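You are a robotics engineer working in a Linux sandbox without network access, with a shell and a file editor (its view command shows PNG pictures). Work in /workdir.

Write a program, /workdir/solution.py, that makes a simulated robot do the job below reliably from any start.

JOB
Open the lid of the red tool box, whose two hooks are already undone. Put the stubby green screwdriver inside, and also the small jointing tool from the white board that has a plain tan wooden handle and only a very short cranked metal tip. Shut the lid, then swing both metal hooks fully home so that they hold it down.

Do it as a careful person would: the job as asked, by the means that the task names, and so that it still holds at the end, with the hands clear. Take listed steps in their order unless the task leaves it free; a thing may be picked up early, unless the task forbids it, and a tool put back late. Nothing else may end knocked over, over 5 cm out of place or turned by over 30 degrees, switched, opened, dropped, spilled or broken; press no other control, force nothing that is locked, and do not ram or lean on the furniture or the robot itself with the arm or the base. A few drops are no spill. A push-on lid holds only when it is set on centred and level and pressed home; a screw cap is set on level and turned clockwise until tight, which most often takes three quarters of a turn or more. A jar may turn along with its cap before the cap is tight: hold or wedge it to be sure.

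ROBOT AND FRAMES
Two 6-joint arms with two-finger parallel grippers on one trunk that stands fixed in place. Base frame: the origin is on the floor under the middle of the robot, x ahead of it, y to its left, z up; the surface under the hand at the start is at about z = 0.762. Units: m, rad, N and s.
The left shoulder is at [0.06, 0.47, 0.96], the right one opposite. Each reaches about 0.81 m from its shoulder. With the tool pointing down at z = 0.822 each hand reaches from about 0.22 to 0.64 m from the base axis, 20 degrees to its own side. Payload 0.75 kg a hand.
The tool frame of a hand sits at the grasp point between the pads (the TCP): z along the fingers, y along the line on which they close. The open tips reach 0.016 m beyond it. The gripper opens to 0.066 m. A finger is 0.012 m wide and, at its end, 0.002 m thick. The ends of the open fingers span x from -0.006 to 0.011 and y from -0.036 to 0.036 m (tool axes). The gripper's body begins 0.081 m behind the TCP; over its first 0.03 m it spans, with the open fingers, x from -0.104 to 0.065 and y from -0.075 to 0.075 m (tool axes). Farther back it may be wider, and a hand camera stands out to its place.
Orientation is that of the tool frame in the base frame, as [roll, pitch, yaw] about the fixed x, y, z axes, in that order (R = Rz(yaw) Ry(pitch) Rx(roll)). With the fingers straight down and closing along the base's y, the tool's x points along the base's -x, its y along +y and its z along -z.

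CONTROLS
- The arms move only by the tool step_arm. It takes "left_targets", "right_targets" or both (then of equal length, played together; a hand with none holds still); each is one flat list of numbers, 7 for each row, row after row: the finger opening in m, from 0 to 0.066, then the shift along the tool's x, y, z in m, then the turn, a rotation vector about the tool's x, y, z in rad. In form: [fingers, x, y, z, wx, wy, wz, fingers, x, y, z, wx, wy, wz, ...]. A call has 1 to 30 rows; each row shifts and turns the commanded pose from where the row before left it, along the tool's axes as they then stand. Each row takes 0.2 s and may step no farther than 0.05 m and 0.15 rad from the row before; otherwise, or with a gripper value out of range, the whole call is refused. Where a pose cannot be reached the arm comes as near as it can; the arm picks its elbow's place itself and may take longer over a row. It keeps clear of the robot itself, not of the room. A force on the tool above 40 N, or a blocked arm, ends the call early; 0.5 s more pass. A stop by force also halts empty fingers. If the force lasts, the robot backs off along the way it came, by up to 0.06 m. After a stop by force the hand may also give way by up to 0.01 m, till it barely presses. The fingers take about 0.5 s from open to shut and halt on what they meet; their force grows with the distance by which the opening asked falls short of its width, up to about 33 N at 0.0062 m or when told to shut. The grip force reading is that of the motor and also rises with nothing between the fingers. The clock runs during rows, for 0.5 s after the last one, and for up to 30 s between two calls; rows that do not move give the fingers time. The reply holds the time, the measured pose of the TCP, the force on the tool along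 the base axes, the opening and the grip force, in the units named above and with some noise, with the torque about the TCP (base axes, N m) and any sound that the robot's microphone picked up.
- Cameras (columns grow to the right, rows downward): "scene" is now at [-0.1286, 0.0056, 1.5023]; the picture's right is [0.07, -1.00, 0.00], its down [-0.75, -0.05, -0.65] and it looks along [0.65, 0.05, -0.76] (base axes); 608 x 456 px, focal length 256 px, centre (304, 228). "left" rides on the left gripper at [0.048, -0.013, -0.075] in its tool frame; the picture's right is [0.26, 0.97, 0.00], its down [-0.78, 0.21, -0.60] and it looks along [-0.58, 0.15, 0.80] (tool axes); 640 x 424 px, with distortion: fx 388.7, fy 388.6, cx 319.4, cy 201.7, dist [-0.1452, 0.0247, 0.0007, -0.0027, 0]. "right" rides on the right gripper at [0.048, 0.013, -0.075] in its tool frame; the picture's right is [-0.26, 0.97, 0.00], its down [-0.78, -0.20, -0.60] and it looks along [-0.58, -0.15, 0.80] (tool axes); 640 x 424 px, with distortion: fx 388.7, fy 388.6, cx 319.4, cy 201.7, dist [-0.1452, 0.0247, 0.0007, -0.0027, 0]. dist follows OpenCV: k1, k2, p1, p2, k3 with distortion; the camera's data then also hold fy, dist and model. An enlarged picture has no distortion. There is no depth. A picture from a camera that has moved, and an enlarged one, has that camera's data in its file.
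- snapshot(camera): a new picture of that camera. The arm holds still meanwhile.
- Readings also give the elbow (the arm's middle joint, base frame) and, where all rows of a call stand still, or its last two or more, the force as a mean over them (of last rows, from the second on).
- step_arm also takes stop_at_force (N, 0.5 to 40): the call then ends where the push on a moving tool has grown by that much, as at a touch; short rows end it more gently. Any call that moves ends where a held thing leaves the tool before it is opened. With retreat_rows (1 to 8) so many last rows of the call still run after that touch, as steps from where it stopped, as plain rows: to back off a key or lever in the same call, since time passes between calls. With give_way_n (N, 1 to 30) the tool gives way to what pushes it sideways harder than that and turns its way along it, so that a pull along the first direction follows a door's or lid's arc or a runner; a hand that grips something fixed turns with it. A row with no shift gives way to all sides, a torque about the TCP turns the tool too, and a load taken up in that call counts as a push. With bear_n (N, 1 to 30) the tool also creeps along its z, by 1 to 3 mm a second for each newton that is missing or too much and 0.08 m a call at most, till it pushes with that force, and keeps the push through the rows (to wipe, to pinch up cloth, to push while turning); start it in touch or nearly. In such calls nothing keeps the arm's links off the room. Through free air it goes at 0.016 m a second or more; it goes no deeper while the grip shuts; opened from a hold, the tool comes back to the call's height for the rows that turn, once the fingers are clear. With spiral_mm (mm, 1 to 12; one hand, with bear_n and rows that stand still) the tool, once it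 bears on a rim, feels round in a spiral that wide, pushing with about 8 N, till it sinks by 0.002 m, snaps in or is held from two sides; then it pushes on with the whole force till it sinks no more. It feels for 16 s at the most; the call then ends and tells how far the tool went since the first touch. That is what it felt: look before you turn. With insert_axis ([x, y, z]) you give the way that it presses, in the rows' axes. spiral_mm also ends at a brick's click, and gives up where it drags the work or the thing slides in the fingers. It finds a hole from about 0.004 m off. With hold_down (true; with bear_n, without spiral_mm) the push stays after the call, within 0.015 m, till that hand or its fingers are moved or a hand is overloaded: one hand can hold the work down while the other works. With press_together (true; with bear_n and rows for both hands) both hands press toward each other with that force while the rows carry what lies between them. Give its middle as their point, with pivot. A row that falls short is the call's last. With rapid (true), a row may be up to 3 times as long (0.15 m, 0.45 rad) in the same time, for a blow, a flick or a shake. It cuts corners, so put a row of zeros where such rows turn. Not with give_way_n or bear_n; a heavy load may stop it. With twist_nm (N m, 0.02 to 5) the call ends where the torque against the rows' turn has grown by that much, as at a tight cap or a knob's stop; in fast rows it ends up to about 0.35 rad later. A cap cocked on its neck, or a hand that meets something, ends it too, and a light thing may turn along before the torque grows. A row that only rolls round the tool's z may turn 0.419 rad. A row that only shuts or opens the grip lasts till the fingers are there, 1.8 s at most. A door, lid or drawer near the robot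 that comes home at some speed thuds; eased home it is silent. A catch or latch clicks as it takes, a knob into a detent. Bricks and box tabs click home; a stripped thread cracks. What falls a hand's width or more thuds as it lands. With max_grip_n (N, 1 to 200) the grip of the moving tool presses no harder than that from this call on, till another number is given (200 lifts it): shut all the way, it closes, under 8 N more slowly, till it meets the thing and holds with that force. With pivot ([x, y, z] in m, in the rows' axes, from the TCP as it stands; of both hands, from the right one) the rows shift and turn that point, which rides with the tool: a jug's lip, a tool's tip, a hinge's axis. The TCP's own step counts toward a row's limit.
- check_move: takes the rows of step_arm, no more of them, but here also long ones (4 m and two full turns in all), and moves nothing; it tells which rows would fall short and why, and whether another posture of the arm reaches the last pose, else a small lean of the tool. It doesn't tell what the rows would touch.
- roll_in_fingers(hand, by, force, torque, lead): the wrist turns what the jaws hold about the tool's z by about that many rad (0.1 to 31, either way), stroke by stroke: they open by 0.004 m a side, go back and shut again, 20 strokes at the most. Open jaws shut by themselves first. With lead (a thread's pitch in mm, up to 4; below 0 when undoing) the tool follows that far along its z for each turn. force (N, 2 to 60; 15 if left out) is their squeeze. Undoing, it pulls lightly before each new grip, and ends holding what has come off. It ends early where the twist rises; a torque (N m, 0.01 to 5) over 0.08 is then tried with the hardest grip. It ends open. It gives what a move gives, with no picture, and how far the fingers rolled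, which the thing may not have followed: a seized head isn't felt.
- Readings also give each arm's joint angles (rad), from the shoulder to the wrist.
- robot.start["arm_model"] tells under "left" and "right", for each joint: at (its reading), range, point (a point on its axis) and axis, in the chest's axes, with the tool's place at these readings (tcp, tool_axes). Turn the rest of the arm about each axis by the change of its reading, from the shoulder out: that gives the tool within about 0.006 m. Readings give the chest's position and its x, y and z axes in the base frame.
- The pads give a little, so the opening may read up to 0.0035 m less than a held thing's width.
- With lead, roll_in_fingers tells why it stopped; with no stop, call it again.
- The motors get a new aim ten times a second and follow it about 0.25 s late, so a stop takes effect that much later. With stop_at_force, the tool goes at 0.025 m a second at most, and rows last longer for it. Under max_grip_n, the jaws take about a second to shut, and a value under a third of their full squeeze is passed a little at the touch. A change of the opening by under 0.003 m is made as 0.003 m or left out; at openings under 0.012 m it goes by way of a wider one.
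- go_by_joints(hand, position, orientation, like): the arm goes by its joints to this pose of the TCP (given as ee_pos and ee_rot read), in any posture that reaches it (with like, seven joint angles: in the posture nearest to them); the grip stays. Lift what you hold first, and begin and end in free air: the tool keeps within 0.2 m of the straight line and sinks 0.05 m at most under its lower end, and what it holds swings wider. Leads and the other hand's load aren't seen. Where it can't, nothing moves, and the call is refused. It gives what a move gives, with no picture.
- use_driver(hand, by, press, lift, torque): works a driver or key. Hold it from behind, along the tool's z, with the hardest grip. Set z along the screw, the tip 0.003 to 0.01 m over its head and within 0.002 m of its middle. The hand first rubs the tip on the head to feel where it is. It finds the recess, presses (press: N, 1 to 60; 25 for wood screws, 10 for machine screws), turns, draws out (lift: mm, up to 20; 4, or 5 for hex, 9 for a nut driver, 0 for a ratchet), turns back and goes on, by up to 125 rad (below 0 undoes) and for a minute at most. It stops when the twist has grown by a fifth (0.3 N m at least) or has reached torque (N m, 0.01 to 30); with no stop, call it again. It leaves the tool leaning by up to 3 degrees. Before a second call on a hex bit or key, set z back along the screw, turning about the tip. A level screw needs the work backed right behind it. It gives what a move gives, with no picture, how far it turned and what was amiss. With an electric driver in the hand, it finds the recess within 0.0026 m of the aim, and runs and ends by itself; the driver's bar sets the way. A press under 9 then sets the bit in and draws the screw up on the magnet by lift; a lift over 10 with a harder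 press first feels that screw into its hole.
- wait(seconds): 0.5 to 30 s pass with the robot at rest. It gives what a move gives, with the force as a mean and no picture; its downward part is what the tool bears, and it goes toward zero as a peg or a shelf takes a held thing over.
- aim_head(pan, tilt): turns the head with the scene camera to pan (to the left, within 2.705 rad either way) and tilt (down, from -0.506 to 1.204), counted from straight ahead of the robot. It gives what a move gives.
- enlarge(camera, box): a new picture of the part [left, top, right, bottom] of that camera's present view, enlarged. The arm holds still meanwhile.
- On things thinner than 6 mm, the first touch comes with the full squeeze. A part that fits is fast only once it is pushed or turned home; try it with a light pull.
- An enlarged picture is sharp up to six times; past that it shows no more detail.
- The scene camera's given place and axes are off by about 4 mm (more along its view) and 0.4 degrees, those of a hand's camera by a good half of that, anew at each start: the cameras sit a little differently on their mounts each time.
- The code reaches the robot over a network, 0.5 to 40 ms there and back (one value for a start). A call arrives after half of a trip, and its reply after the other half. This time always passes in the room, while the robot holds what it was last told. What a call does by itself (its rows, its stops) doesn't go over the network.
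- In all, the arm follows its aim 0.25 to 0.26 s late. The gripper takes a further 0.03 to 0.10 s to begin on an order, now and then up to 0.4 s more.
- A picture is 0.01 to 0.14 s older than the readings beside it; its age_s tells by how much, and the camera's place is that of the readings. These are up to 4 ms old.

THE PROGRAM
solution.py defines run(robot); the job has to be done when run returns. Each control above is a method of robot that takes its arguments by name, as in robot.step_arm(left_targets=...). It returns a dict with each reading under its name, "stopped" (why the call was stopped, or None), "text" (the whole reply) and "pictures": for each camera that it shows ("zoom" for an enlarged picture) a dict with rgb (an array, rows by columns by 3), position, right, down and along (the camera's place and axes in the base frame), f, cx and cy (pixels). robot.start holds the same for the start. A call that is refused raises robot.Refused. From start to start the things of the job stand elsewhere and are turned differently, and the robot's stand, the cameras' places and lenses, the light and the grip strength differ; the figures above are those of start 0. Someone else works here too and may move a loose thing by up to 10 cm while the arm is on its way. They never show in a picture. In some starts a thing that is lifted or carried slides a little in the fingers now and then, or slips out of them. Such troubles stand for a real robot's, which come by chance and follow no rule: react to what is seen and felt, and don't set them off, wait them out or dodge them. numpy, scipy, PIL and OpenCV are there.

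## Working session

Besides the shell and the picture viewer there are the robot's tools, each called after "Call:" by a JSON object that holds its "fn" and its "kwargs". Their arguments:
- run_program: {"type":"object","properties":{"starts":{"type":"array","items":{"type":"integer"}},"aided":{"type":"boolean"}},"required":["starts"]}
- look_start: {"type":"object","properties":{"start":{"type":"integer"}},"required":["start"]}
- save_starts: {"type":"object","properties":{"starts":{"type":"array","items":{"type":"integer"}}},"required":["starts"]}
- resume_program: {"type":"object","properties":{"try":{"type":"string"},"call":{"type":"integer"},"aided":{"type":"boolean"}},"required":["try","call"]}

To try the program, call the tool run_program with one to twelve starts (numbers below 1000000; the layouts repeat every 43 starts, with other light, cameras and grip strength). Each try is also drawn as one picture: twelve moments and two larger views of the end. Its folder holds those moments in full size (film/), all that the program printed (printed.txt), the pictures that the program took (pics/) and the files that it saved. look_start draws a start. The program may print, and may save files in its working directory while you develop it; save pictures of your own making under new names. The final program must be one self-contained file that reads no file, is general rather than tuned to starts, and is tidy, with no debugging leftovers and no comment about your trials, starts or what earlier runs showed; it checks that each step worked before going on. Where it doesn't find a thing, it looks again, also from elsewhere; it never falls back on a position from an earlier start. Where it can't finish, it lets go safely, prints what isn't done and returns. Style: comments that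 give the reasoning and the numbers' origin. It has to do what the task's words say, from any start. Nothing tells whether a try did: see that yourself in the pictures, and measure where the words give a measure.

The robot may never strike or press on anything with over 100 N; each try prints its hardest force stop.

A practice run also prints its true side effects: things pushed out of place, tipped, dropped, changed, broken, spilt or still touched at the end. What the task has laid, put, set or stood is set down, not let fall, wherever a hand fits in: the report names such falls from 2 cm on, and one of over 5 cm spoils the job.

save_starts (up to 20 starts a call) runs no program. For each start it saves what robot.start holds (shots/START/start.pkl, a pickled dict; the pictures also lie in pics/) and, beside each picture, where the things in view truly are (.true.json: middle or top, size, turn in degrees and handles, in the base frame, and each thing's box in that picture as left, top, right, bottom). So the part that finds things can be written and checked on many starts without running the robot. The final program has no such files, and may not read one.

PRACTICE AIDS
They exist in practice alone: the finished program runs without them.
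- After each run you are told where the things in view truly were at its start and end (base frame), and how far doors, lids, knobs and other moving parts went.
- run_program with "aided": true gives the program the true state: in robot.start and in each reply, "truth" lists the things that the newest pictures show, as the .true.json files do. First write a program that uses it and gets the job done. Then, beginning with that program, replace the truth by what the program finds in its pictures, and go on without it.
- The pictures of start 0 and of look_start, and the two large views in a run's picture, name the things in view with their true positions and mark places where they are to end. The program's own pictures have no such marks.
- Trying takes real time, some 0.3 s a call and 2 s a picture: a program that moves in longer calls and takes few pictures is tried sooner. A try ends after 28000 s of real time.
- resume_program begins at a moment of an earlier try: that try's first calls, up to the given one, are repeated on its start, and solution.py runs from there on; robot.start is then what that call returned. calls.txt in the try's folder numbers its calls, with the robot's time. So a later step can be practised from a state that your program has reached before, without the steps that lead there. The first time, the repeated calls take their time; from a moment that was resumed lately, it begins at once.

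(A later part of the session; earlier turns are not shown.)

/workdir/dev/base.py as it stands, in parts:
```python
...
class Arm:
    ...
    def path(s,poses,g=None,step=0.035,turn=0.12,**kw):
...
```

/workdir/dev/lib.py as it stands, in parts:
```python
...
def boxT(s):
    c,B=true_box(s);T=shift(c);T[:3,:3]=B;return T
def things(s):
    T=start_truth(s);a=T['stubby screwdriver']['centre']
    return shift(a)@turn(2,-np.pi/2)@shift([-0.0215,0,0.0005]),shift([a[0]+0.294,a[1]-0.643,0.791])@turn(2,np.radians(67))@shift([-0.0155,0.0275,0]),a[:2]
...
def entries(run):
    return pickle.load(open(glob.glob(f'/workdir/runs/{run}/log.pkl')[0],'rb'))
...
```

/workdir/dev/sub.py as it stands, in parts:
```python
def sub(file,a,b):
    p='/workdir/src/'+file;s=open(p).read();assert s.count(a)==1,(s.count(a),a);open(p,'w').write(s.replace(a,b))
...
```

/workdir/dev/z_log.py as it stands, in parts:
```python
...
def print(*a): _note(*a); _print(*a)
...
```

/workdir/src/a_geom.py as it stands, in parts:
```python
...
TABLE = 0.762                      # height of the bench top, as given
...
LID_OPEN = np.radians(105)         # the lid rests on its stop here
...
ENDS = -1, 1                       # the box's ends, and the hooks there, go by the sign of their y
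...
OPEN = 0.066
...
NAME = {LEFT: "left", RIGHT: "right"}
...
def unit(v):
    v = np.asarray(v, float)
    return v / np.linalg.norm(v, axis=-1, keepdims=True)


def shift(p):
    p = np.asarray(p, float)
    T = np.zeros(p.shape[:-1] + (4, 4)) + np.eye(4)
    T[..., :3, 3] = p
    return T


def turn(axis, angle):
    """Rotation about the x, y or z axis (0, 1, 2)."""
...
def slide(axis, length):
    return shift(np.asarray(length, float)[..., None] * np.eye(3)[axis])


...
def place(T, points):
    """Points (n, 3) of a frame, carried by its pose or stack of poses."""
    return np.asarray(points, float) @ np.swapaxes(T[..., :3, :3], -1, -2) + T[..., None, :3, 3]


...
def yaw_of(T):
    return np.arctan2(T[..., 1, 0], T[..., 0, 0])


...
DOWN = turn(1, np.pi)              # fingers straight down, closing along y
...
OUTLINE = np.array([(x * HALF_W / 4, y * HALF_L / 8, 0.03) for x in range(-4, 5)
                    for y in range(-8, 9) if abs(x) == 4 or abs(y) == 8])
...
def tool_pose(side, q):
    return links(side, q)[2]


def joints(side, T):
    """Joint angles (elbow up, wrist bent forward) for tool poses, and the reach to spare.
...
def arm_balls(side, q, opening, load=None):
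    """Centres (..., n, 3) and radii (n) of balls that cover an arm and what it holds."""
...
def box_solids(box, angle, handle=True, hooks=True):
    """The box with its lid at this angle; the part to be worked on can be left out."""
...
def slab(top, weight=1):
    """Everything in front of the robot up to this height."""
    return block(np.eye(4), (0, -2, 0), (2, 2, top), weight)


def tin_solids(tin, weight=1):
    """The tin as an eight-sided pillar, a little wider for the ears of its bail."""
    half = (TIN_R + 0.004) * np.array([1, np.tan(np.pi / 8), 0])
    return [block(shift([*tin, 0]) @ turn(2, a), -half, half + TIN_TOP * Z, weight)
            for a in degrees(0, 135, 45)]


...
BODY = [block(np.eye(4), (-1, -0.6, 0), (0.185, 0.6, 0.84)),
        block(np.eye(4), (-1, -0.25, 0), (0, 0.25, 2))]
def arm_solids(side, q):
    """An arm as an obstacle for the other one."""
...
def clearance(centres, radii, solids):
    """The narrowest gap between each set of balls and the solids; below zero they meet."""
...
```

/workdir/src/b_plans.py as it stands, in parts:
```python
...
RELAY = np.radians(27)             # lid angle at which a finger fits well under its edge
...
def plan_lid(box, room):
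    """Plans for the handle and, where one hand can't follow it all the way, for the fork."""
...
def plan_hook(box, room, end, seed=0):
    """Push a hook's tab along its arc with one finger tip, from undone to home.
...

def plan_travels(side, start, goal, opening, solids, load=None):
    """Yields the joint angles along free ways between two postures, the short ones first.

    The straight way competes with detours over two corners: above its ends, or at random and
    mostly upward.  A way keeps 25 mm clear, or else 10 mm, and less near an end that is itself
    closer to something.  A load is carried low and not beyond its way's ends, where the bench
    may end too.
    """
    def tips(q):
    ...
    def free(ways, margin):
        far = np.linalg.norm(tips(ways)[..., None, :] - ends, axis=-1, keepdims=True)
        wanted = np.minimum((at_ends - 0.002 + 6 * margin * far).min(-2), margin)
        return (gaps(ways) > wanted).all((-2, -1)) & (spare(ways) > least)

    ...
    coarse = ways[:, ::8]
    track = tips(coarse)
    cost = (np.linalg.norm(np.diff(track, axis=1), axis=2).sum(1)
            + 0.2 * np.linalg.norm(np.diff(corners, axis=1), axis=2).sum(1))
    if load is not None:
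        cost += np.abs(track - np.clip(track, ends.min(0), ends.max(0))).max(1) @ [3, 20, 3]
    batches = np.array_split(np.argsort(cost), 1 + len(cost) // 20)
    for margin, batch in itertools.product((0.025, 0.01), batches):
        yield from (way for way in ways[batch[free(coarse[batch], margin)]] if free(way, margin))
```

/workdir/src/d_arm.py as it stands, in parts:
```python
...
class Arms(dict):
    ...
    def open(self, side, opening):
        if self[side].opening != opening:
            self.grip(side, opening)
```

Call:
{"fn": "run_program", "kwargs": {"starts": [271,278,279,283,292,258,263,268,274,320,308,270], "aided": true}}

```text
start 271: the program ran to its end; ended at 381 s after 188 calls; force stops 0; side effects: none; picture: runs/041_start271/film.png
truly, at the start (base frame, m): tool box lid middle [0.443, -0.073, 0.915], turned to -0.0 degrees (shut 0.0, open 105.0); stubby screwdriver middle [0.38, 0.31, 0.939], turned -90.0 degrees; tool box middle [0.443, -0.073, 0.822], turned 85.0 degrees; short jointer middle [0.674, -0.333, 0.792], turned 67.0 degrees; lid middle [0.38, 0.31, 0.921], turned -90.0 degrees; emulsion tin middle [0.38, 0.31, 0.84], turned -90.0 degrees
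truly, at the end (base frame, m): tool box lid middle [0.439, -0.076, 0.915], turned to -0.0 degrees (shut 0.0, open 105.0); tool box middle [0.439, -0.076, 0.822], turned 85.0 degrees; right tool box hook middle [0.554, 0.033, 0.89], turned to 0.0 degrees (shut 0.0, open 80.0); left tool box hook middle [0.532, -0.204, 0.89], turned to 0.0 degrees (shut 0.0, open 80.0); lid middle [0.38, 0.31, 0.921], turned -90.0 degrees; emulsion tin middle [0.38, 0.31, 0.84], turned -90.0 degrees
truly, parts that move: tool box lid turns from 0 (shut) to 105 (open) degrees: -0 at the start, -0 to 105 on the way, -0 at the end; right tool box hook turns from 0 (shut) to 80 (open) degrees: 50 at the start, -0 to 51.7 on the way, 0 at the end; left tool box hook turns from 0 (shut) to 80 (open) degrees: 50 at the start, -0 to 51.5 on the way, 0 at the end; safety drawer slides from 0 (shut) to 330 (open) mm: 0 at the start, 0 to 0 on the way, 0 at the end
Both tools are in the box; the lid is shut and both hooks are home.

start 278: the program ran to its end; ended at 434 s after 174 calls; force stops 0; side effects: none; picture: runs/041_start278/film.png
truly, at the start (base frame, m): tool box lid middle [0.446, -0.123, 0.915], turned to -0.0 degrees (shut 0.0, open 105.0); stubby screwdriver middle [0.48, 0.21, 0.939], turned -90.0 degrees; tool box middle [0.446, -0.123, 0.822], turned 103.0 degrees; short jointer middle [0.774, -0.433, 0.792], turned 67.0 degrees; lid middle [0.48, 0.21, 0.921], turned -90.0 degrees; emulsion tin middle [0.48, 0.21, 0.84], turned -90.0 degrees
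truly, at the end (base frame, m): tool box lid middle [0.444, -0.129, 0.915], turned to -0.0 degrees (shut 0.0, open 105.0); tool box middle [0.444, -0.129, 0.822], turned 102.0 degrees; right tool box hook middle [0.522, 0.009, 0.889], turned to 0.0 degrees (shut 0.0, open 80.0); left tool box hook middle [0.57, -0.224, 0.889], turned to 0.0 degrees (shut 0.0, open 80.0)
truly, parts that move: tool box lid turns from 0 (shut) to 105 (open) degrees: -0 at the start, -0 to 105 on the way, -0 at the end; right tool box hook turns from 0 (shut) to 80 (open) degrees: 50.3 at the start, -0 to 51.4 on the way, 0 at the end; safety drawer slides from 0 (shut) to 330 (open) mm: 0 at the start, 0 to 0 on the way, 0 at the end; left tool box hook turns from 0 (shut) to 80 (open) degrees: 50.5 at the start, -0 to 51.3 on the way, 0 at the end; fixings drawer slides from 0 (shut) to 330 (open) mm: 0 at the start, 0 to 0 on the way, 0 at the end
Both tools are in the box; the lid is shut and both hooks are home.

start 279: the program ran to its end; ended at 367 s after 172 calls; force stops 0; side effects: none; picture: runs/041_start279/film.png
truly, at the start (base frame, m): tool box lid middle [0.412, -0.232, 0.915], turned to -0.0 degrees (shut 0.0, open 105.0); stubby screwdriver middle [0.38, 0.11, 0.939], turned -90.0 degrees; tool box middle [0.412, -0.232, 0.822], turned 69.0 degrees; short jointer middle [0.674, -0.533, 0.792], turned 67.0 degrees; lid middle [0.38, 0.11, 0.921], turned -90.0 degrees; tan rag middle [0.563, -0.313, 0.765], its own corners [[0.588, -0.222, 0.769], [0.509, -0.344, 0.763], [0.59, -0.402, 0.767], [0.51, -0.282, 0.763]], 62% lying open; plasterboard offcut middle [0.635, 0.628, 0.768], turned -90.0 degrees; plywood spot board middle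 [0.36, 0.76, 0.773], turned -90.0 degrees
truly, at the end (base frame, m): tool box lid middle [0.266, -0.235, 0.968], turned to 105.0 degrees (shut 0.0, open 105.0); stubby screwdriver middle [0.387, -0.268, 0.782], turned -86.0 degrees; tool box middle [0.419, -0.23, 0.822], turned 92.0 degrees; short jointer middle [0.412, -0.123, 0.778], turned 143.0 degrees; right tool box hook middle [0.519, -0.083, 0.869], turned to 51.0 degrees (shut 0.0, open 80.0); left tool box hook middle [0.529, -0.369, 0.869], turned to 51.0 degrees (shut 0.0, open 80.0)
truly, parts that move: tool box lid turns from 0 (shut) to 105 (open) degrees: -0 at the start, -0 to 105 on the way, 105 at the end; right tool box hook turns from 0 (shut) to 80 (open) degrees: 50.5 at the start, 50.5 to 51 on the way, 51 at the end; left tool box hook turns from 0 (shut) to 80 (open) degrees: 50.5 at the start, 50.5 to 51 on the way, 51 at the end
Trying again, as the jointer is not where it was.
Trying again, as the right arm finds no free way.
Trying again, as the right arm finds no free way.
Trying again, as the right arm finds no free way.
Trying again, as the right arm finds no free way.
Not done: shut the lid, swing the hooks home

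start 283: the program ran to its end; ended at 512 s after 240 calls; force stops 0; side effects: none; picture: runs/041_start283/film.png
truly, at the start (base frame, m): tool box lid middle [0.445, -0.15, 0.915], turned to -0.0 degrees (shut 0.0, open 105.0); stubby screwdriver middle [0.38, 0.21, 0.939], turned -90.0 degrees; tool box middle [0.445, -0.15, 0.822], turned 80.0 degrees; short jointer middle [0.674, -0.433, 0.792], turned 67.0 degrees; lid middle [0.38, 0.21, 0.921], turned -90.0 degrees; emulsion tin middle [0.38, 0.21, 0.84], turned -90.0 degrees
truly, at the end (base frame, m): tool box lid middle [0.406, -0.151, 0.915], turned to -0.0 degrees (shut 0.0, open 105.0); tool box middle [0.406, -0.151, 0.822], turned 85.0 degrees; right tool box hook middle [0.52, -0.041, 0.889], turned to 0.0 degrees (shut 0.0, open 80.0); left tool box hook middle [0.5, -0.278, 0.889], turned to 0.0 degrees (shut 0.0, open 80.0); lid middle [0.38, 0.21, 0.921], turned -90.0 degrees
truly, parts that move: tool box lid turns from 0 (shut) to 105 (open) degrees: -0 at the start, -0 to 105 on the way, -0 at the end; right tool box hook turns from 0 (shut) to 80 (open) degrees: 50.1 at the start, -0 to 52.2 on the way, 0 at the end; left tool box hook turns from 0 (shut) to 80 (open) degrees: 50.3 at the start, -0 to 51.9 on the way, 0 at the end
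Trying again, as stopped in row 5 (right hand): the held thing left the tool; the commanded pose is now the measured one.
Both tools are in the box; the lid is shut and both hooks are home.

start 292: the program ran to its end; ended at 408 s after 189 calls; force stops 0; side effects: none; picture: runs/041_start292/film.png
truly, at the start (base frame, m): tool box lid middle [0.365, -0.082, 0.915], turned to -0.0 degrees (shut 0.0, open 105.0); stubby screwdriver middle [0.38, 0.26, 0.939], turned -90.0 degrees; tool box middle [0.365, -0.082, 0.822], turned 112.0 degrees; short jointer middle [0.674, -0.383, 0.792], turned 67.0 degrees; right tool box hook middle [0.408, 0.09, 0.87], turned to 50.2 degrees (shut 0.0, open 80.0); lid middle [0.38, 0.26, 0.921], turned -90.0 degrees; emulsion tin middle [0.38, 0.26, 0.84], turned -90.0 degrees
truly, at the end (base frame, m): tool box lid middle [0.362, -0.089, 0.915], turned to -0.0 degrees (shut 0.0, open 105.0); tool box middle [0.362, -0.089, 0.822], turned 112.0 degrees; right tool box hook middle [0.415, 0.06, 0.889], turned to 0.0 degrees (shut 0.0, open 80.0); left tool box hook middle [0.503, -0.161, 0.889], turned to 0.0 degrees (shut 0.0, open 80.0); lid middle [0.38, 0.26, 0.921], turned -90.0 degrees
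truly, parts that move: tool box lid turns from 0 (shut) to 105 (open) degrees: -0 at the start, -0 to 105 on the way, -0 at the end; right tool box hook turns from 0 (shut) to 80 (open) degrees: 50.2 at the start, -0 to 51.7 on the way, 0 at the end; left tool box hook turns from 0 (shut) to 80 (open) degrees: 50 at the start, -0 to 51.4 on the way, 0 at the end; safety drawer slides from 0 (shut) to 330 (open) mm: 0 at the start, 0 to 0 on the way, 0 at the end
Both tools are in the box; the lid is shut and both hooks are home.

start 258: the program ran to its end; ended at 449 s after 215 calls; force stops 0; side effects: none; picture: runs/041_start258/film.png
truly, at the start (base frame, m): tool box lid middle [0.407, 0.034, 0.915], turned to -0.0 degrees (shut 0.0, open 105.0); stubby screwdriver middle [0.38, 0.41, 0.939], turned -90.0 degrees; tool box middle [0.407, 0.034, 0.822], turned 73.0 degrees; short jointer middle [0.674, -0.233, 0.792], turned 67.0 degrees; lid middle [0.38, 0.41, 0.921], turned -90.0 degrees; emulsion tin middle [0.38, 0.41, 0.84], turned -90.0 degrees
truly, at the end (base frame, m): tool box lid middle [0.41, 0.037, 0.915], turned to -0.0 degrees (shut 0.0, open 105.0); tool box middle [0.41, 0.038, 0.822], turned 79.0 degrees; right tool box hook middle [0.535, 0.134, 0.889], turned to 0.0 degrees (shut 0.0, open 80.0); left tool box hook middle [0.488, -0.1, 0.889], turned to 0.0 degrees (shut 0.0, open 80.0); lid middle [0.38, 0.41, 0.921], turned -90.0 degrees; emulsion tin middle [0.38, 0.41, 0.84], turned -90.0 degrees
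truly, parts that move: tool box lid turns from 0 (shut) to 105 (open) degrees: -0 at the start, -0 to 105 on the way, -0 at the end; right tool box hook turns from 0 (shut) to 80 (open) degrees: 50.3 at the start, -0 to 52.1 on the way, 0 at the end; left tool box hook turns from 0 (shut) to 80 (open) degrees: 50.5 at the start, -0 to 52.1 on the way, 0 at the end
Both tools are in the box; the lid is shut and both hooks are home.

start 263: the program ran to its end; ended at 375 s after 184 calls; force stops 0; side effects: none; picture: runs/041_start263/film.png
truly, at the start (base frame, m): tool box lid middle [0.358, -0.041, 0.915], turned to -0.0 degrees (shut 0.0, open 105.0); stubby screwdriver middle [0.38, 0.31, 0.939], turned -90.0 degrees; tool box middle [0.358, -0.041, 0.822], turned -107.0 degrees; short jointer middle [0.674, -0.333, 0.792], turned 67.0 degrees; right tool box hook middle [0.217, -0.147, 0.869], turned to 50.3 degrees (shut 0.0, open 80.0); left tool box hook middle [0.299, 0.126, 0.869], turned to 50.3 degrees (shut 0.0, open 80.0); lid middle [0.38, 0.31, 0.921], turned -90.0 degrees; emulsion tin middle [0.38, 0.31, 0.84], turned -90.0 degrees
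truly, at the end (base frame, m): tool box lid middle [0.362, -0.042, 0.915], turned to -0.0 degrees (shut 0.0, open 105.0); tool box middle [0.363, -0.042, 0.822], turned -107.0 degrees; right tool box hook middle [0.228, -0.125, 0.889], turned to 0.0 degrees (shut 0.0, open 80.0); left tool box hook middle [0.298, 0.103, 0.889], turned to 0.0 degrees (shut 0.0, open 80.0); lid middle [0.38, 0.31, 0.921], turned -90.0 degrees; emulsion tin middle [0.38, 0.31, 0.84], turned -90.0 degrees
truly, parts that move: tool box lid turns from 0 (shut) to 105 (open) degrees: -0 at the start, -0 to 105 on the way, -0 at the end; right tool box hook turns from 0 (shut) to 80 (open) degrees: 50.3 at the start, -0 to 51.9 on the way, 0 at the end; left tool box hook turns from 0 (shut) to 80 (open) degrees: 50.3 at the start, -0 to 51.8 on the way, 0 at the end; safety drawer slides from 0 (shut) to 330 (open) mm: 0 at the start, 0 to 0 on the way, 0 at the end
Both tools are in the box; the lid is shut and both hooks are home.

start 268: the program ran to its end; ended at 467 s after 208 calls; force stops 1, the hardest at 40 N; side effects: none; picture: runs/041_start268/film.png
truly, at the start (base frame, m): tool box lid middle [0.376, 0.058, 0.915], turned to -0.0 degrees (shut 0.0, open 105.0); stubby screwdriver middle [0.38, 0.36, 0.939], turned -90.0 degrees; tool box middle [0.376, 0.058, 0.822], turned 51.0 degrees; short jointer middle [0.674, -0.283, 0.792], turned 67.0 degrees; lid middle [0.38, 0.36, 0.921], turned -90.0 degrees; emulsion tin middle [0.38, 0.36, 0.84], turned -90.0 degrees
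truly, at the end (base frame, m): tool box lid middle [0.377, 0.041, 0.915], turned to -0.0 degrees (shut 0.0, open 105.0); tool box middle [0.377, 0.041, 0.822], turned 74.0 degrees; right tool box hook middle [0.51, 0.127, 0.889], turned to 0.0 degrees (shut 0.0, open 80.0); left tool box hook middle [0.444, -0.102, 0.889], turned to 0.0 degrees (shut 0.0, open 80.0); lid middle [0.38, 0.361, 0.921], turned -90.0 degrees; emulsion tin middle [0.38, 0.36, 0.84], turned -90.0 degrees
truly, parts that move: tool box lid turns from 0 (shut) to 105 (open) degrees: -0 at the start, -0 to 105 on the way, -0 at the end; right tool box hook turns from 0 (shut) to 80 (open) degrees: 50.3 at the start, -0 to 53.2 on the way, 0 at the end; left tool box hook turns from 0 (shut) to 80 (open) degrees: 50.3 at the start, -0 to 52.4 on the way, 0 at the end
Trying again, as stopped in row 1 (left hand): the force on the tool passed its limit at 40 N (the readings are from after the stop); the commanded pose is now the measured one.
Both tools are in the box; the lid is shut and both hooks are home.

start 274: the program ran to its end; ended at 432 s after 225 calls; force stops 0; side effects: none; picture: runs/041_start274/film.png
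truly, at the start (base frame, m): tool box lid middle [0.393, -0.155, 0.915], turned to -0.0 degrees (shut 0.0, open 105.0); stubby screwdriver middle [0.38, 0.26, 0.939], turned -90.0 degrees; tool box middle [0.393, -0.154, 0.822], turned -61.0 degrees; short jointer middle [0.674, -0.383, 0.792], turned 67.0 degrees; right tool box hook middle [0.371, -0.33, 0.87], turned to 50.0 degrees (shut 0.0, open 80.0); left tool box hook middle [0.232, -0.08, 0.869], turned to 50.8 degrees (shut 0.0, open 80.0); lid middle [0.38, 0.26, 0.921], turned -90.0 degrees; emulsion tin middle [0.38, 0.26, 0.84], turned -90.0 degrees
truly, at the end (base frame, m): tool box lid middle [0.401, -0.151, 0.915], turned to -0.0 degrees (shut 0.0, open 105.0); tool box middle [0.402, -0.151, 0.822], turned -59.0 degrees; right tool box hook middle [0.372, -0.307, 0.889], turned to 0.0 degrees (shut 0.0, open 80.0); left tool box hook middle [0.251, -0.102, 0.889], turned to 0.0 degrees (shut 0.0, open 80.0); lid middle [0.38, 0.26, 0.921], turned -90.0 degrees
truly, parts that move: tool box lid turns from 0 (shut) to 105 (open) degrees: -0 at the start, -0 to 105 on the way, -0 at the end; right tool box hook turns from 0 (shut) to 80 (open) degrees: 50 at the start, -0 to 52 on the way, 0 at the end; left tool box hook turns from 0 (shut) to 80 (open) degrees: 50.8 at the start, -0 to 52.8 on the way, 0 at the end; safety drawer slides from 0 (shut) to 330 (open) mm: 0 at the start, 0 to 0 on the way, 0 at the end
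Both tools are in the box; the lid is shut and both hooks are home.

start 320: the program ran to its end; ended at 462 s after 225 calls; force stops 0; side effects: none; picture: runs/041_start320/film.png
truly, at the start (base frame, m): tool box lid middle [0.373, -0.114, 0.915], turned to -0.0 degrees (shut 0.0, open 105.0); stubby screwdriver middle [0.38, 0.31, 0.939], turned -90.0 degrees; tool box middle [0.373, -0.114, 0.822], turned -96.0 degrees; short jointer middle [0.674, -0.333, 0.792], turned 67.0 degrees; right tool box hook middle [0.254, -0.245, 0.869], turned to 50.3 degrees (shut 0.0, open 80.0); left tool box hook middle [0.285, 0.039, 0.869], turned to 50.3 degrees (shut 0.0, open 80.0); lid middle [0.38, 0.31, 0.921], turned -90.0 degrees; emulsion tin middle [0.38, 0.31, 0.84], turned -90.0 degrees
truly, at the end (base frame, m): tool box lid middle [0.382, -0.112, 0.915], turned to -0.0 degrees (shut 0.0, open 105.0); tool box middle [0.383, -0.112, 0.822], turned -97.0 degrees; right tool box hook middle [0.262, -0.245, 0.851], turned to 79.8 degrees (shut 0.0, open 80.0); left tool box hook middle [0.292, 0.018, 0.889], turned to 0.0 degrees (shut 0.0, open 80.0); lid middle [0.38, 0.31, 0.921], turned -90.0 degrees; emulsion tin middle [0.38, 0.31, 0.84], turned -90.0 degrees
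truly, parts that move: tool box lid turns from 0 (shut) to 105 (open) degrees: -0 at the start, -0 to 105 on the way, -0 at the end; right tool box hook turns from 0 (shut) to 80 (open) degrees: 50.3 at the start, 50.3 to 79.8 on the way, 79.8 at the end; left tool box hook turns from 0 (shut) to 80 (open) degrees: 50.3 at the start, -0 to 51.8 on the way, 0 at the end; safety drawer slides from 0 (shut) to 330 (open) mm: 0 at the start, 0 to 0 on the way, 0 at the end
Trying again, as a hook is not fully home.
Trying again, as a hook is not fully home.
Trying again, as a hook is not fully home.
Trying again, as a hook is not fully home.
Not done: swing the hooks home

start 308: the program ran to its end; ended at 385 s after 183 calls; force stops 0; side effects: none; picture: runs/041_start308/film.png
truly, at the start (base frame, m): tool box lid middle [0.378, -0.105, 0.915], turned to -0.0 degrees (shut 0.0, open 105.0); stubby screwdriver middle [0.38, 0.31, 0.939], turned -90.0 degrees; tool box middle [0.378, -0.105, 0.822], turned -95.0 degrees; short jointer middle [0.674, -0.333, 0.792], turned 67.0 degrees; right tool box hook middle [0.261, -0.238, 0.869], turned to 50.3 degrees (shut 0.0, open 80.0); left tool box hook middle [0.287, 0.046, 0.869], turned to 50.3 degrees (shut 0.0, open 80.0); lid middle [0.38, 0.31, 0.921], turned -90.0 degrees; emulsion tin middle [0.38, 0.31, 0.84], turned -90.0 degrees
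truly, at the end (base frame, m): tool box lid middle [0.383, -0.107, 0.915], turned to -0.0 degrees (shut 0.0, open 105.0); tool box middle [0.383, -0.107, 0.822], turned -95.0 degrees; right tool box hook middle [0.269, -0.216, 0.889], turned to 0.0 degrees (shut 0.0, open 80.0); left tool box hook middle [0.289, 0.021, 0.889], turned to 0.0 degrees (shut 0.0, open 80.0); lid middle [0.38, 0.31, 0.921], turned -90.0 degrees; emulsion tin middle [0.38, 0.31, 0.84], turned -90.0 degrees
truly, parts that move: tool box lid turns from 0 (shut) to 105 (open) degrees: -0 at the start, -0 to 105 on the way, -0 at the end; right tool box hook turns from 0 (shut) to 80 (open) degrees: 50.3 at the start, -0 to 51.9 on the way, 0 at the end; left tool box hook turns from 0 (shut) to 80 (open) degrees: 50.3 at the start, -0 to 51.9 on the way, 0 at the end; safety drawer slides from 0 (shut) to 330 (open) mm: 0 at the start, 0 to 0 on the way, 0 at the end
Both tools are in the box; the lid is shut and both hooks are home.

start 270: the program ran to its end; ended at 348 s after 165 calls; force stops 0; side effects: none; picture: runs/041_start270/film.png
truly, at the start (base frame, m): tool box lid middle [0.406, -0.103, 0.915], turned to -0.0 degrees (shut 0.0, open 105.0); stubby screwdriver middle [0.38, 0.31, 0.939], turned -90.0 degrees; tool box middle [0.407, -0.103, 0.822], turned -115.0 degrees; short jointer middle [0.674, -0.333, 0.792], turned 67.0 degrees; right tool box hook middle [0.252, -0.189, 0.869], turned to 50.4 degrees (shut 0.0, open 80.0); left tool box hook middle [0.372, 0.07, 0.869], turned to 50.2 degrees (shut 0.0, open 80.0); lid middle [0.38, 0.31, 0.921], turned -90.0 degrees; emulsion tin middle [0.38, 0.31, 0.84], turned -90.0 degrees
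truly, at the end (base frame, m): tool box lid middle [0.418, -0.107, 0.915], turned to -0.0 degrees (shut 0.0, open 105.0); tool box middle [0.418, -0.108, 0.822], turned -118.0 degrees; right tool box hook middle [0.27, -0.163, 0.889], turned to 0.0 degrees (shut 0.0, open 80.0); left tool box hook middle [0.382, 0.047, 0.889], turned to 0.0 degrees (shut 0.0, open 80.0); lid middle [0.38, 0.31, 0.921], turned -90.0 degrees; emulsion tin middle [0.38, 0.31, 0.84], turned -90.0 degrees
truly, parts that move: tool box lid turns from 0 (shut) to 105 (open) degrees: -0 at the start, -0 to 105 on the way, -0 at the end; right tool box hook turns from 0 (shut) to 80 (open) degrees: 50.4 at the start, -0 to 51.5 on the way, 0 at the end; left tool box hook turns from 0 (shut) to 80 (open) degrees: 50.2 at the start, -0 to 51.2 on the way, 0 at the end; safety drawer slides from 0 (shut) to 330 (open) mm: 0 at the start, 0 to 0 on the way, 0 at the end
Both tools are in the box; the lid is shut and both hooks are home.
```

```bash
cd /workdir; grep -c "TEXT.*short" runs/041*/notes.txt; grep -h "TEXT.*\(short\|reach\)" runs/041*/notes.txt | cut -c1-220 | head; echo; tail -32 runs/041_start279/notes.txt | cut -c1-200
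```

```text
runs/041_start258/notes.txt:0
runs/041_start263/notes.txt:0
runs/041_start268/notes.txt:0
runs/041_start270/notes.txt:0
runs/041_start271/notes.txt:0
runs/041_start274/notes.txt:0
runs/041_start278/notes.txt:0
runs/041_start279/notes.txt:0
runs/041_start283/notes.txt:0
runs/041_start292/notes.txt:0
runs/041_start308/notes.txt:0
runs/041_start320/notes.txt:0

[164] lid [0.89 1.14]
[165]   learn 0 True 0 box [ 0.42  -0.229] 2.4 (array([1.5, 0.8]), 'lid', 105.0)
[165] room 3 7 False
[165] > shut_lid
[165] > take_handle 1
[166] Trying again, as the right arm finds no free way.
[166] > survey
[167] tin 0.8479792 [0.375 0.108]
[167] lid [0.88 1.14]
[168]   learn 0 True 0 box [ 0.42  -0.229] 2.4 (array([1.5, 0.9]), 'lid', 105.0)
[168] room 3 5 False
[168] > shut_lid
[168] > take_handle 1
[168] Trying again, as the right arm finds no free way.
[168] > survey
[169] tin 0.8480552 [0.375 0.108]
[169] lid [0.89 1.14]
[170]   learn 0 True 0 box [ 0.42  -0.229] 2.4 (array([1.5, 0.9]), 'lid', 105.0)
[170] room 3 3 False
[170] > shut_lid
[170] > take_handle 1
[170] Trying again, as the right arm finds no free way.
[170] > survey
[171] tin 0.8484225 [0.375 0.108]
[171] lid [0.9  1.14]
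[172]   learn 0 True 0 box [ 0.42  -0.229] 2.4 (array([1.5, 0.9]), 'lid', 105.0)
[172] room 3 1 False
[172] > shut_lid
[172] > take_handle 1
[172] Trying again, as the right arm finds no free way.
[172] Not done: shut the lid, swing the hooks home
[172] cpu 197
```

```bash
cd /workdir; grep -n "shut_hook\|hook \|Trying" runs/041_start320/notes.txt | cut -c1-200; grep "shut_hook\|shut_lid\|take_h" runs/041_start320/trace.txt | tail -62 | head -40 | cut -c1-150; echo; grep -B8 -A6 STOPPED runs/041_start268/notes.txt | cut -c1-200
```

```text
107:[156] > shut_hook -1
110:[165] hook pressed [-1.681  5.316  0.09 ]
113:[170] hook -1 0.62 0.27 1
118:[172] > shut_hook 1
124:[181] hook pressed [ 0.112 -6.728 -2.018]
127:[185] hook 1 0.46 0.26 79
128:[185] Trying again, as a hook is not fully home.
133:[187] > shut_hook 1
136:[195] hook pressed [  0.453 -11.466  -1.827]
139:[199] hook 1 0.46 0.26 74
140:[199] Trying again, as a hook is not fully home.
145:[201] > shut_hook 1
148:[208] hook pressed [ -0.323 -15.159  -1.888]
151:[212] hook 1 0.47 0.26 81
152:[212] Trying again, as a hook is not fully home.
157:[214] > shut_hook 1
160:[221] hook pressed [  0.193 -16.516  -2.786]
163:[225] hook 1 0.47 0.26 81
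164:[225] Trying again, as a hook is not fully home.
53 take_handle 20 r [ 253.4 -282.2  999.9] box [ 376 -115  822] -97.0 lid 27.1 F 8 [50.5, 50.5]
55 take_handle 4 r [ 281.1 -283.8  986.4] box [ 376 -115  822] -97.0 lid 27.1 F 7 [50.5, 50.5]
56 take_handle 10 r [ 321.3 -289.9  980.2] box [ 376 -114  822] -96.0 lid 27.3 F 9 [50.5, 50.5]
57 take_handle 1 l [ 432.2  -81.2 1003.8] box [ 376 -114  822] -96.0 lid 25.9 F 10 [50.6, 50.6]
58 take_handle 5 l [ 425.9  -24.5 1047.6] box [ 376 -114  822] -96.0 lid 26.0 F 22 [50.6, 50.6]
60 take_handle 24 l [ 277.7  543.7 1162.4] box [ 376 -114  822] -96.0 lid 26.3 F 11 [50.7, 50.7]
61 take_handle 21 r [ 353.5 -285.4 1010.8] box [ 376 -114  822] -96.0 lid 41.8 F 12 [50.8, 50.8]
62 take_handle 21 r [ 445.3 -288.8 1047.3] box [ 376 -114  822] -96.0 lid 73.2 F 14 [50.9, 50.9]
63 take_handle 20 r [ 527.9 -295.  1032.8] box [ 376 -114  822] -97.0 lid 105.0 F 19 [50.9, 50.9]
64 take_handle 4 r [ 512.3 -292.6 1093.9] box [ 376 -114  822] -97.0 lid 105.0 F 8 [50.9, 50.9]
132 shut_lid 14 r [ 507.9 -293.  1096.4] box [ 376 -114  822] -97.0 lid 105.0 F 19 [50.9, 51.0]
134 shut_lid 5 r [ 517.3 -292.8 1064. ] box [ 376 -114  822] -97.0 lid 105.0 F 7 [50.9, 51.0]
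135 shut_lid 30 r [ 373.3 -283.8 1024.8] box [ 376 -114  822] -97.0 lid 50.0 F 15 [51.0, 51.0]
136 shut_lid 29 r [ 315.5 -287.5  974.6] box [ 376 -114  822] -97.0 lid 24.1 F 3 [51.2, 51.2]
137 shut_lid 3 r [ 317.2 -288.2  974.9] box [ 376 -114  822] -97.0 lid 24.3 F 15 [51.2, 51.2]
138 take_handle 1 l [ 273.   544.5 1160.1] box [ 376 -114  822] -97.0 lid 24.4 F 3 [51.2, 51.2]
140 take_handle 24 l [ 419.9  -30.2 1041.1] box [ 376 -114  822] -97.0 lid 24.4 F 19 [51.3, 51.3]
142 take_handle 6 l [ 420.4  -62.3 1013.2] box [ 376 -114  822] -97.0 lid 24.4 F 15 [51.3, 51.3]
143 take_handle 4 l [423.4 -84.2 993.8] box [ 376 -114  822] -97.0 lid 24.4 F 21 [51.4, 51.4]
144 take_handle 1 l [422.6 -86.  993.1] box [ 376 -114  822] -97.0 lid 24.9 F 13 [51.4, 51.4]
145 take_handle 3 l [425.1 -86.3 994.7] box [ 376 -115  822] -97.0 lid 26.2 F 29 [51.4, 51.4]
146 take_handle 13 r [ 255.2 -283.1  997.6] box [ 376 -115  822] -97.0 lid 26.5 F 10 [51.5, 51.5]
148 take_handle 21 r [ 282.6 -539.4 1158.7] box [ 376 -115  822] -97.0 lid 26.7 F 13 [51.6, 51.6]
149 take_handle 23 l [395.1 -83.2 970. ] box [ 376 -115  822] -97.0 lid 7.7 F 18 [51.7, 51.7]
150 take_handle 23 l [385.5 -82.2 956.9] box [ 376 -115  822] -97.0 lid -0.0 F 19 [51.8, 51.8]
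151 take_handle 1 l [388.8 -80.8 959.2] box [ 376 -115  822] -97.0 lid -0.0 F 21 [51.8, 51.8]
152 take_handle 5 l [ 380.8  -23.2 1005.8] box [ 376 -115  822] -97.0 lid -0.0 F 18 [51.8, 51.8]
157 shut_hook 1 l [ 274.3  546.5 1163.4] box [ 376 -115  822] -97.0 lid -0.0 F 3 [51.8, 51.8]
159 shut_hook 15 l [ 378.5  376.5 1030.2] box [ 376 -115  822] -97.0 lid -0.0 F 7 [51.8, 51.8]
160 shut_hook 15 l [234.4  81.  922. ] box [ 376 -115  822] -97.0 lid -0.0 F 12 [51.8, 51.8]
162 shut_hook 3 l [246.9  74.6 907.9] box [ 376 -115  822] -97.0 lid -0.0 F 12 [51.8, 51.8]
163 shut_hook 5 l [269.3  50.7 888.6] box [ 376 -115  822] -97.0 lid -0.0 F 12 [51.8, 51.8]
164 shut_hook 11 l [266.   27.4 923.2] box [ 376 -115  822] -97.0 lid -0.0 F 10 [51.8, 21.4]
165 shut_hook 4 l [264.8   7.5 932.3] box [ 377 -117  822] -96.0 lid -0.0 F 19 [51.8, -0.0]
166 shut_hook 5 l [228.4  59.2 964.8] box [ 377 -117  822] -96.0 lid -0.0 F 14 [51.8, 0.0]
174 shut_hook 20 r [ 210.2 -263.6  932.7] box [ 377 -117  822] -96.0 lid -0.0 F 7 [51.8, 0.0]
176 shut_hook 4 r [ 224.5 -259.1  915.2] box [ 377 -117  822] -96.0 lid -0.0 F 8 [51.8, 0.0]
177 shut_hook 6 r [ 243.3 -253.3  883.4] box [ 383 -112  822] -97.0 lid -0.0 F 8 [78.1, 0.0]
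178 shut_hook 3 r [ 246.4 -249.2  886.8] box [ 383 -112  822] -97.0 lid -0.0 F 10 [78.5, 0.0]
179 shut_hook 3 r [ 245.4 -252.   886.3] box [ 383 -112  822] -97.0 lid -0.0 F 12 [78.5, 0.0]

[42] tin 0.7939174 [0.382 0.353]
[42] lid [1.07 0.84]
[43]   learn 0 True 0 box [0.38  0.052] -38.6 (array([ 3.5, -5.7]), 'lid', -0.0)
[43] > open_lid
[43] > take_handle -1
[47]   learn -1 True 0 box [0.379 0.053] -38.7 (array([ 2.9, -4.8]), 'lid', -0.0)
[49]   settle -1 1.1
[54]   truth tool box [0.377, 0.051, 0.822] -> [0.379, 0.047, 0.827] 48.0
[55] STOPPED stopped in row 1 (left hand): the force on the tool passed its limit at 40 N (the readings are from after the stop); the commanded pose is now the measured one
[55] Trying again, as stopped in row 1 (left hand): the force on the tool passed its limit at 40 N (the readings are from after the stop); the commanded pose is now the measured one.
[56] > survey
[60] tin 0.78932333 [0.379 0.353]
[60] lid [0.9  1.16]
[61]   learn 0 True 0 box [0.382 0.039] -42.4 (array([ 2.5, -5. ]), 'lid', 105.0)
[61] room 5 1 [ 1. -7. 28.]
```

```bash
cd /workdir/dev; cat > p2.py <<'E'
from lib import *
L=entries('041_start279'); e=L[-1]
box=e['box']; room=BODY+tin_solids(e['tin'])+[slab(TABLE)]
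m,h,f=plan_lid(box,room); print(m,h.side,f is None)
side=h.side; goal=joints(side,h.path[-1]); print(goal, h.path[-1][:3,3], h.path[-1][:3,2])
q={s:joints(s,e['hands'][s][0])[0] for s in NAME}; print(q[side])
solids=room+[slab(TABLE+0.07)]+box_solids(box,LID_OPEN)+arm_solids(-side,q[-side])
way=np.linspace(q[side],goal[0],15)
print(joints(side,tool_pose(side,way))[1]*1000)
print(clearance(*arm_balls(side,way,0.04),solids)*1000)
for i,s in enumerate(solids):
    g=clearance(*arm_balls(side,way,0.04),[s])
    if g.min()<0.03: print(i,(g*1000).round())
print(len(list(itertools.islice(plan_travels(side,q[side],goal[0],0.04,solids),30))))
E
python p2.py
```

```text
0.011535028366787452 1 True
(array([ 2.122,  0.283,  2.739, -1.248,  1.696,  1.442]), np.float64(0.013368819960429866)) [ 0.162 -0.277  0.951] [0.973 0.214 0.086]
[-0.35  -0.364  1.597 -0.004  1.907 -0.349]
[23.112 24.928 26.744 28.56  30.376 32.192 34.008 35.823 37.639 39.455 40.306 41.884 32.935 23.152 13.369]
[121.217  83.718  47.592   9.77  -10.261 -19.207 -21.22  -34.331 -23.648 -20.656 -20.021   7.616 -31.408 -14.763  12.233]
0 [196. 196. 197. 197. 197. 181. 161. 143. 109.  81.  62.  47.  35.  25.  17.]
1 [135. 147. 155. 159. 160. 156. 148. 136. 112.  81.  46.   8. -31. -15.  12.]
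7 [204. 204. 205. 205. 191. 168. 150. 135. 110.  88.  70.  55.  43.  33.  25.]
13 [121.  84.  48.  10. -10. -19. -19. -34. -23. -20.  11.  53.  72.  85.  99.]
14 [121.  84.  48.  10.  -6.  -1.  -7.   4.  23.  43.  65.  89. 116. 143. 160.]
16 [129.  94.  63.  33.  15.  -0. -21. -22. -24. -21.  -5.  18.  34.  54.  77.]
17 [220. 220. 213. 174. 125.  77.  33.  -2. -20.  -7. -20.  11.  18.  26.  46.]
18 [187. 156. 115.  66.  18. -11. -14. -11.  -1.  32.  55.  76.  91. 109. 132.]
0
```

```bash
cd /workdir/dev; cat > t1.py <<'E'
# test set of travels: from the rest pose to the ends of the plans, with the box at varied places
from lib import *
k=int(sys.argv[1]); rng=np.random.default_rng(k); out=[]
rest={s:joints(s,shift([0.28,-0.55*s,1.16])@DOWN)[0] for s in NAME}
for s in list(range(43))[k::2]:
    b0=boxT(s);sd,jt,tin=things(s);room=BODY+tin_solids(tin)+[slab(TABLE)]
    n=4 if b0[0,0]>0 else 1
    for i in range(n):
        b=b0 if i==0 else shift([*rng.uniform(-0.025,0.015,1),*rng.uniform(-0.03,0.03,1),0])@b0@turn(2,rng.uniform(-0.4,0.4) if i>1 else -np.clip(yaw_of(b0),-0.4,0.4))
        if clearance(place(b,OUTLINE),0,room)<0.005: continue
        m,h,f=plan_lid(b,room)
        if m<0: continue
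        def add(name,side,T,lid,op,other=None):
            solids=room+[slab(TABLE+0.07)]+box_solids(b,lid)+arm_solids(-side,rest[-side] if other is None else other)
            out.append((f'{s}.{i} {name}',side,rest[side],joints(side,T)[0],op,solids))
        add('handle0',h.side,h.path[0],0,0.04)
        if f:
            add('handleR',h.side,h.path[-1],RELAY,0.04,joints(f.side,f.path[2])[0])
            add('forkR',f.side,f.path[0],RELAY,OPEN,joints(h.side,h.path[-2])[0])
            add('forkO',f.side,f.path[-1],LID_OPEN,OPEN)
        else: add('handleO',h.side,h.path[-1],LID_OPEN,0.04)
        if b0[0,0]>0 and i<2:
            for end in ENDS:
                p=plan_hook(b,BODY+tin_solids(tin,0.6)+[slab(TABLE,0.6)],end)
                if p.merit>-0.01: add('hook%d'%end,p.side,p.path[0],0,OPEN)
pickle.dump(out,open(f'trav{k}.pkl','wb')); print(len(out))
E
cat > t2.py <<'E'
from lib import *
k=int(sys.argv[1]); D=pickle.load(open(f'trav{k}.pkl','rb')); T=[];Ls=[];G=[]
for name,side,a,b,op,solids in D:
    t=time.process_time(); way=next(plan_travels(side,a,b,op,solids),None); t=time.process_time()-t; T.append(t)
    if way is None: print(name,'NONE %.1fs'%t,'gap %.0f spare %.0f'%(clearance(*arm_balls(side,b,op),solids)*1000,joints(side,tool_pose(side,b))[1]*1000),flush=True); continue
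    P=tool_pose(side,way)[:,:3,3]; Ls.append(np.linalg.norm(np.diff(P,axis=0),axis=1).sum())
    g=clearance(*arm_balls(side,way,op),solids); far=np.linalg.norm(P-P[-1],axis=1); G.append(g[far>0.1].min())
print(len(D),'time mean %.2f max %.1f'%(np.mean(T),max(T)),'len mean %.3f max %.2f'%(np.mean(Ls),max(Ls)),'narrow',(np.array(G)<0.015).sum())
E
export OMP_NUM_THREADS=1; time (python t1.py 0 & python t1.py 1; wait)
```

```text
166
181
real	0m47.235s
user	1m24.157s
sys	0m2.459s
```

```bash
cd /workdir/dev; export OMP_NUM_THREADS=1; time (python t2.py 0 > /tmp/a0 & python t2.py 1 > /tmp/a1; wait); cat /tmp/a0 /tmp/a1
```

```text
6.1 handleO NONE 0.9s gap 17 spare 11
6.2 handleO NONE 0.9s gap 11 spare 17
166 time mean 0.06 max 0.9 len mean 0.508 max 0.71 narrow 1
21.1 handleO NONE 1.0s gap 8 spare 14
39.1 handleO NONE 1.1s gap 6 spare 12
39.3 handleO NONE 1.0s gap 14 spare 12
181 time mean 0.10 max 1.1 len mean 0.519 max 0.84 narrow 0
real	0m19.299s
user	0m29.683s
sys	0m0.898s
```

```bash
cd /workdir/dev; cat > t3.py <<'E'
from lib import *
D=pickle.load(open('trav0.pkl','rb'))+pickle.load(open('trav1.pkl','rb'))
rng=np.random.default_rng(0)
for name,side,a,b,op,solids in D:
    if name not in ('6.1 handleO','6.2 handleO','21.1 handleO','39.1 handleO','39.3 handleO'): continue
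    T=tool_pose(side,b); g0=clearance(*arm_balls(side,b,op),solids)
    up=slide(2,np.linspace(0,0.25,11))@T; q,sp=joints(side,up)
    print(name,side,b.round(2),T[:3,3],T[:3,2]); print('  up gap',(clearance(*arm_balls(side,q,op),solids)*1000).round(),'\n  spare',(sp*1000).round())
    c=b+rng.normal(0,1,(1000,6))*[0.4,0.4,0.5,0.5,0.4,0.3]
    legs=np.linspace(b,c,13).transpose(1,0,2); same,sp=joints(side,tool_pose(side,legs))
    ok=(sp.min(1)>-0.005)&(np.abs(same-legs).max((1,2))<1e-4)
    g=clearance(*arm_balls(side,legs[ok],op),solids).min(1)
    print('  legs ok',ok.sum(),'free10',(g>min(g0-0.002,0.01)).sum(),'free4',(g>0.004).sum())
E
python t3.py
```

```text
6.1 handleO 1 [ 2.07  0.28  2.76 -1.32  1.68  1.47] [ 0.171 -0.271  0.951] [0.967 0.24  0.087]
  up gap [17. 20. 20. 20. 20. 20. 20. 20. 20. 20. 20.] 
  spare [11. 10. 11. 13. 17. 21. 27. 27. 27. 27. 27.]
  legs ok 328 free10 8 free4 15
6.2 handleO 1 [ 2.16  0.29  2.7  -1.09  1.73  1.46] [ 0.154 -0.297  0.951] [0.992 0.09  0.086]
  up gap [11. 11. 11. 11. 11. 11. 11. 11. 11. 11. 11.] 
  spare [17. 17. 17. 17. 17. 13.  9.  6.  4.  3.  3.]
  legs ok 237 free10 4 free4 6
21.1 handleO 1 [ 2.03  0.28  2.73 -1.47  1.67  1.41] [ 0.168 -0.242  0.951] [0.936 0.342 0.082]
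  up gap [8. 8. 8. 8. 8. 8. 8. 8. 8. 8. 8.] 
  spare [14. 13. 14. 16. 19. 24. 30. 32. 32. 32. 32.]
  legs ok 382 free10 14 free4 16
39.1 handleO 1 [ 1.94  0.26  2.75 -1.73  1.63  1.4 ] [ 0.169 -0.208  0.951] [0.863 0.5   0.075]
  up gap [6. 6. 6. 6. 6. 6. 6. 6. 6. 6. 6.] 
  spare [12. 11. 12. 14. 18. 23. 29. 35. 43. 43. 43.]
  legs ok 411 free10 18 free4 17
39.3 handleO 1 [ 2.    0.28  2.75 -1.32  1.69  1.48] [ 0.185 -0.28   0.951] [0.984 0.157 0.086]
  up gap [14. 14. 14. 14. 14. 14. 14. 14. 14. 14. 14.] 
  spare [12. 12. 12. 14. 18. 22. 28. 31. 30. 30. 30.]
  legs ok 370 free10 14 free4 18
```

```bash
cd /workdir/dev; cat > /tmp/ed.py <<'E'
import sys; sys.path.insert(0,'/workdir/dev')
from sub import *
A,B,D,F=('a_geom.py','b_plans.py','d_arm.py','f_job.py')
sub(B,'''def plan_travels(side, start, goal, opening, solids, load=None):''','''def explore(start, goal, free):
    """Yields the corners of winding ways between two postures; free tells which legs are clear.

    A tree of short legs grows at random from each end, until a straight leg joins the two.
    Corners that prove needless are left out.
    """
    def legs(first, last, steps):
        return np.linspace(first, last, steps, axis=-2)

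    random, trees = np.random.default_rng(0), ([[start]], [[goal]])
    for _ in range(60):
        for tree in trees:
            tips = np.array([branch[-1] for branch in tree])
            aims = random.normal(tree[0][0], 0.8, (80, 6))
            nearest = np.linalg.norm(aims[:, None] - tips, axis=2).argmin(1)
            grown = tips[nearest] + random.uniform(0.1, 0.4, (80, 1)) * unit(aims - tips[nearest])
            clear = free(legs(tips[nearest], grown, 6))
            tree += [tree[i] + [q] for i, q in zip(nearest[clear], grown[clear])]
        for _ in range(20):
            there, back = (tree[random.integers(len(tree) // 2, len(tree))] for tree in trees)
            if free(legs(there[-1], back[-1], 12)) and free(legs(there[-1], back[-1], 80)):
                corners, kept = there + back[::-1], [0]
                while kept[-1] < len(corners) - 1:
                    clear = free(legs(corners[kept[-1]], corners, 80))
                    kept.append(max([kept[-1] + 1, *np.flatnonzero(clear)]))
                yield np.array(corners)[kept]


def plan_travels(side, start, goal, opening, solids, load=None):''')
sub(B,'''if free(way, margin))
''','''if free(way, margin))
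    for margin in (0.01, 0.005):
        for corners in explore(start, goal, partial(free, margin=margin)):
            yield interp1d(np.linspace(0, 1, len(corners)), corners, axis=0)(np.linspace(0, 1, 145))
''')
E
python /tmp/ed.py; export OMP_NUM_THREADS=1; sed -i "s/^    P=tool_pose(side,way)/    if t>1: print(name,'%.1fs'%t,'len %.2f'%np.linalg.norm(np.diff(tool_pose(side,way)[:,:3,3],axis=0),axis=1).sum(),'joint %.1f'%np.linalg.norm(np.diff(way,axis=0),axis=1).sum(),'gap %.0f'%(clearance(*arm_balls(side,way,op),solids).min()*1000))\n&/" t2.py; time (python t2.py 0 > /tmp/a0 & python t2.py 1 > /tmp/a1; wait); cat /tmp/a0 /tmp/a1; python p2.py | tail -1
```

```text
6.1 handleO 1.4s len 0.56 joint 4.6 gap 17
6.2 handleO 1.2s len 0.42 joint 4.4 gap 11
166 time mean 0.07 max 1.4 len mean 0.508 max 0.71 narrow 1
21.1 handleO 1.4s len 0.55 joint 4.7 gap 8
39.1 handleO 1.4s len 0.62 joint 4.5 gap 6
39.3 handleO 1.4s len 0.50 joint 4.4 gap 14
181 time mean 0.11 max 1.4 len mean 0.519 max 0.84 narrow 3
30
real	0m21.258s
user	0m32.878s
sys	0m1.111s
```

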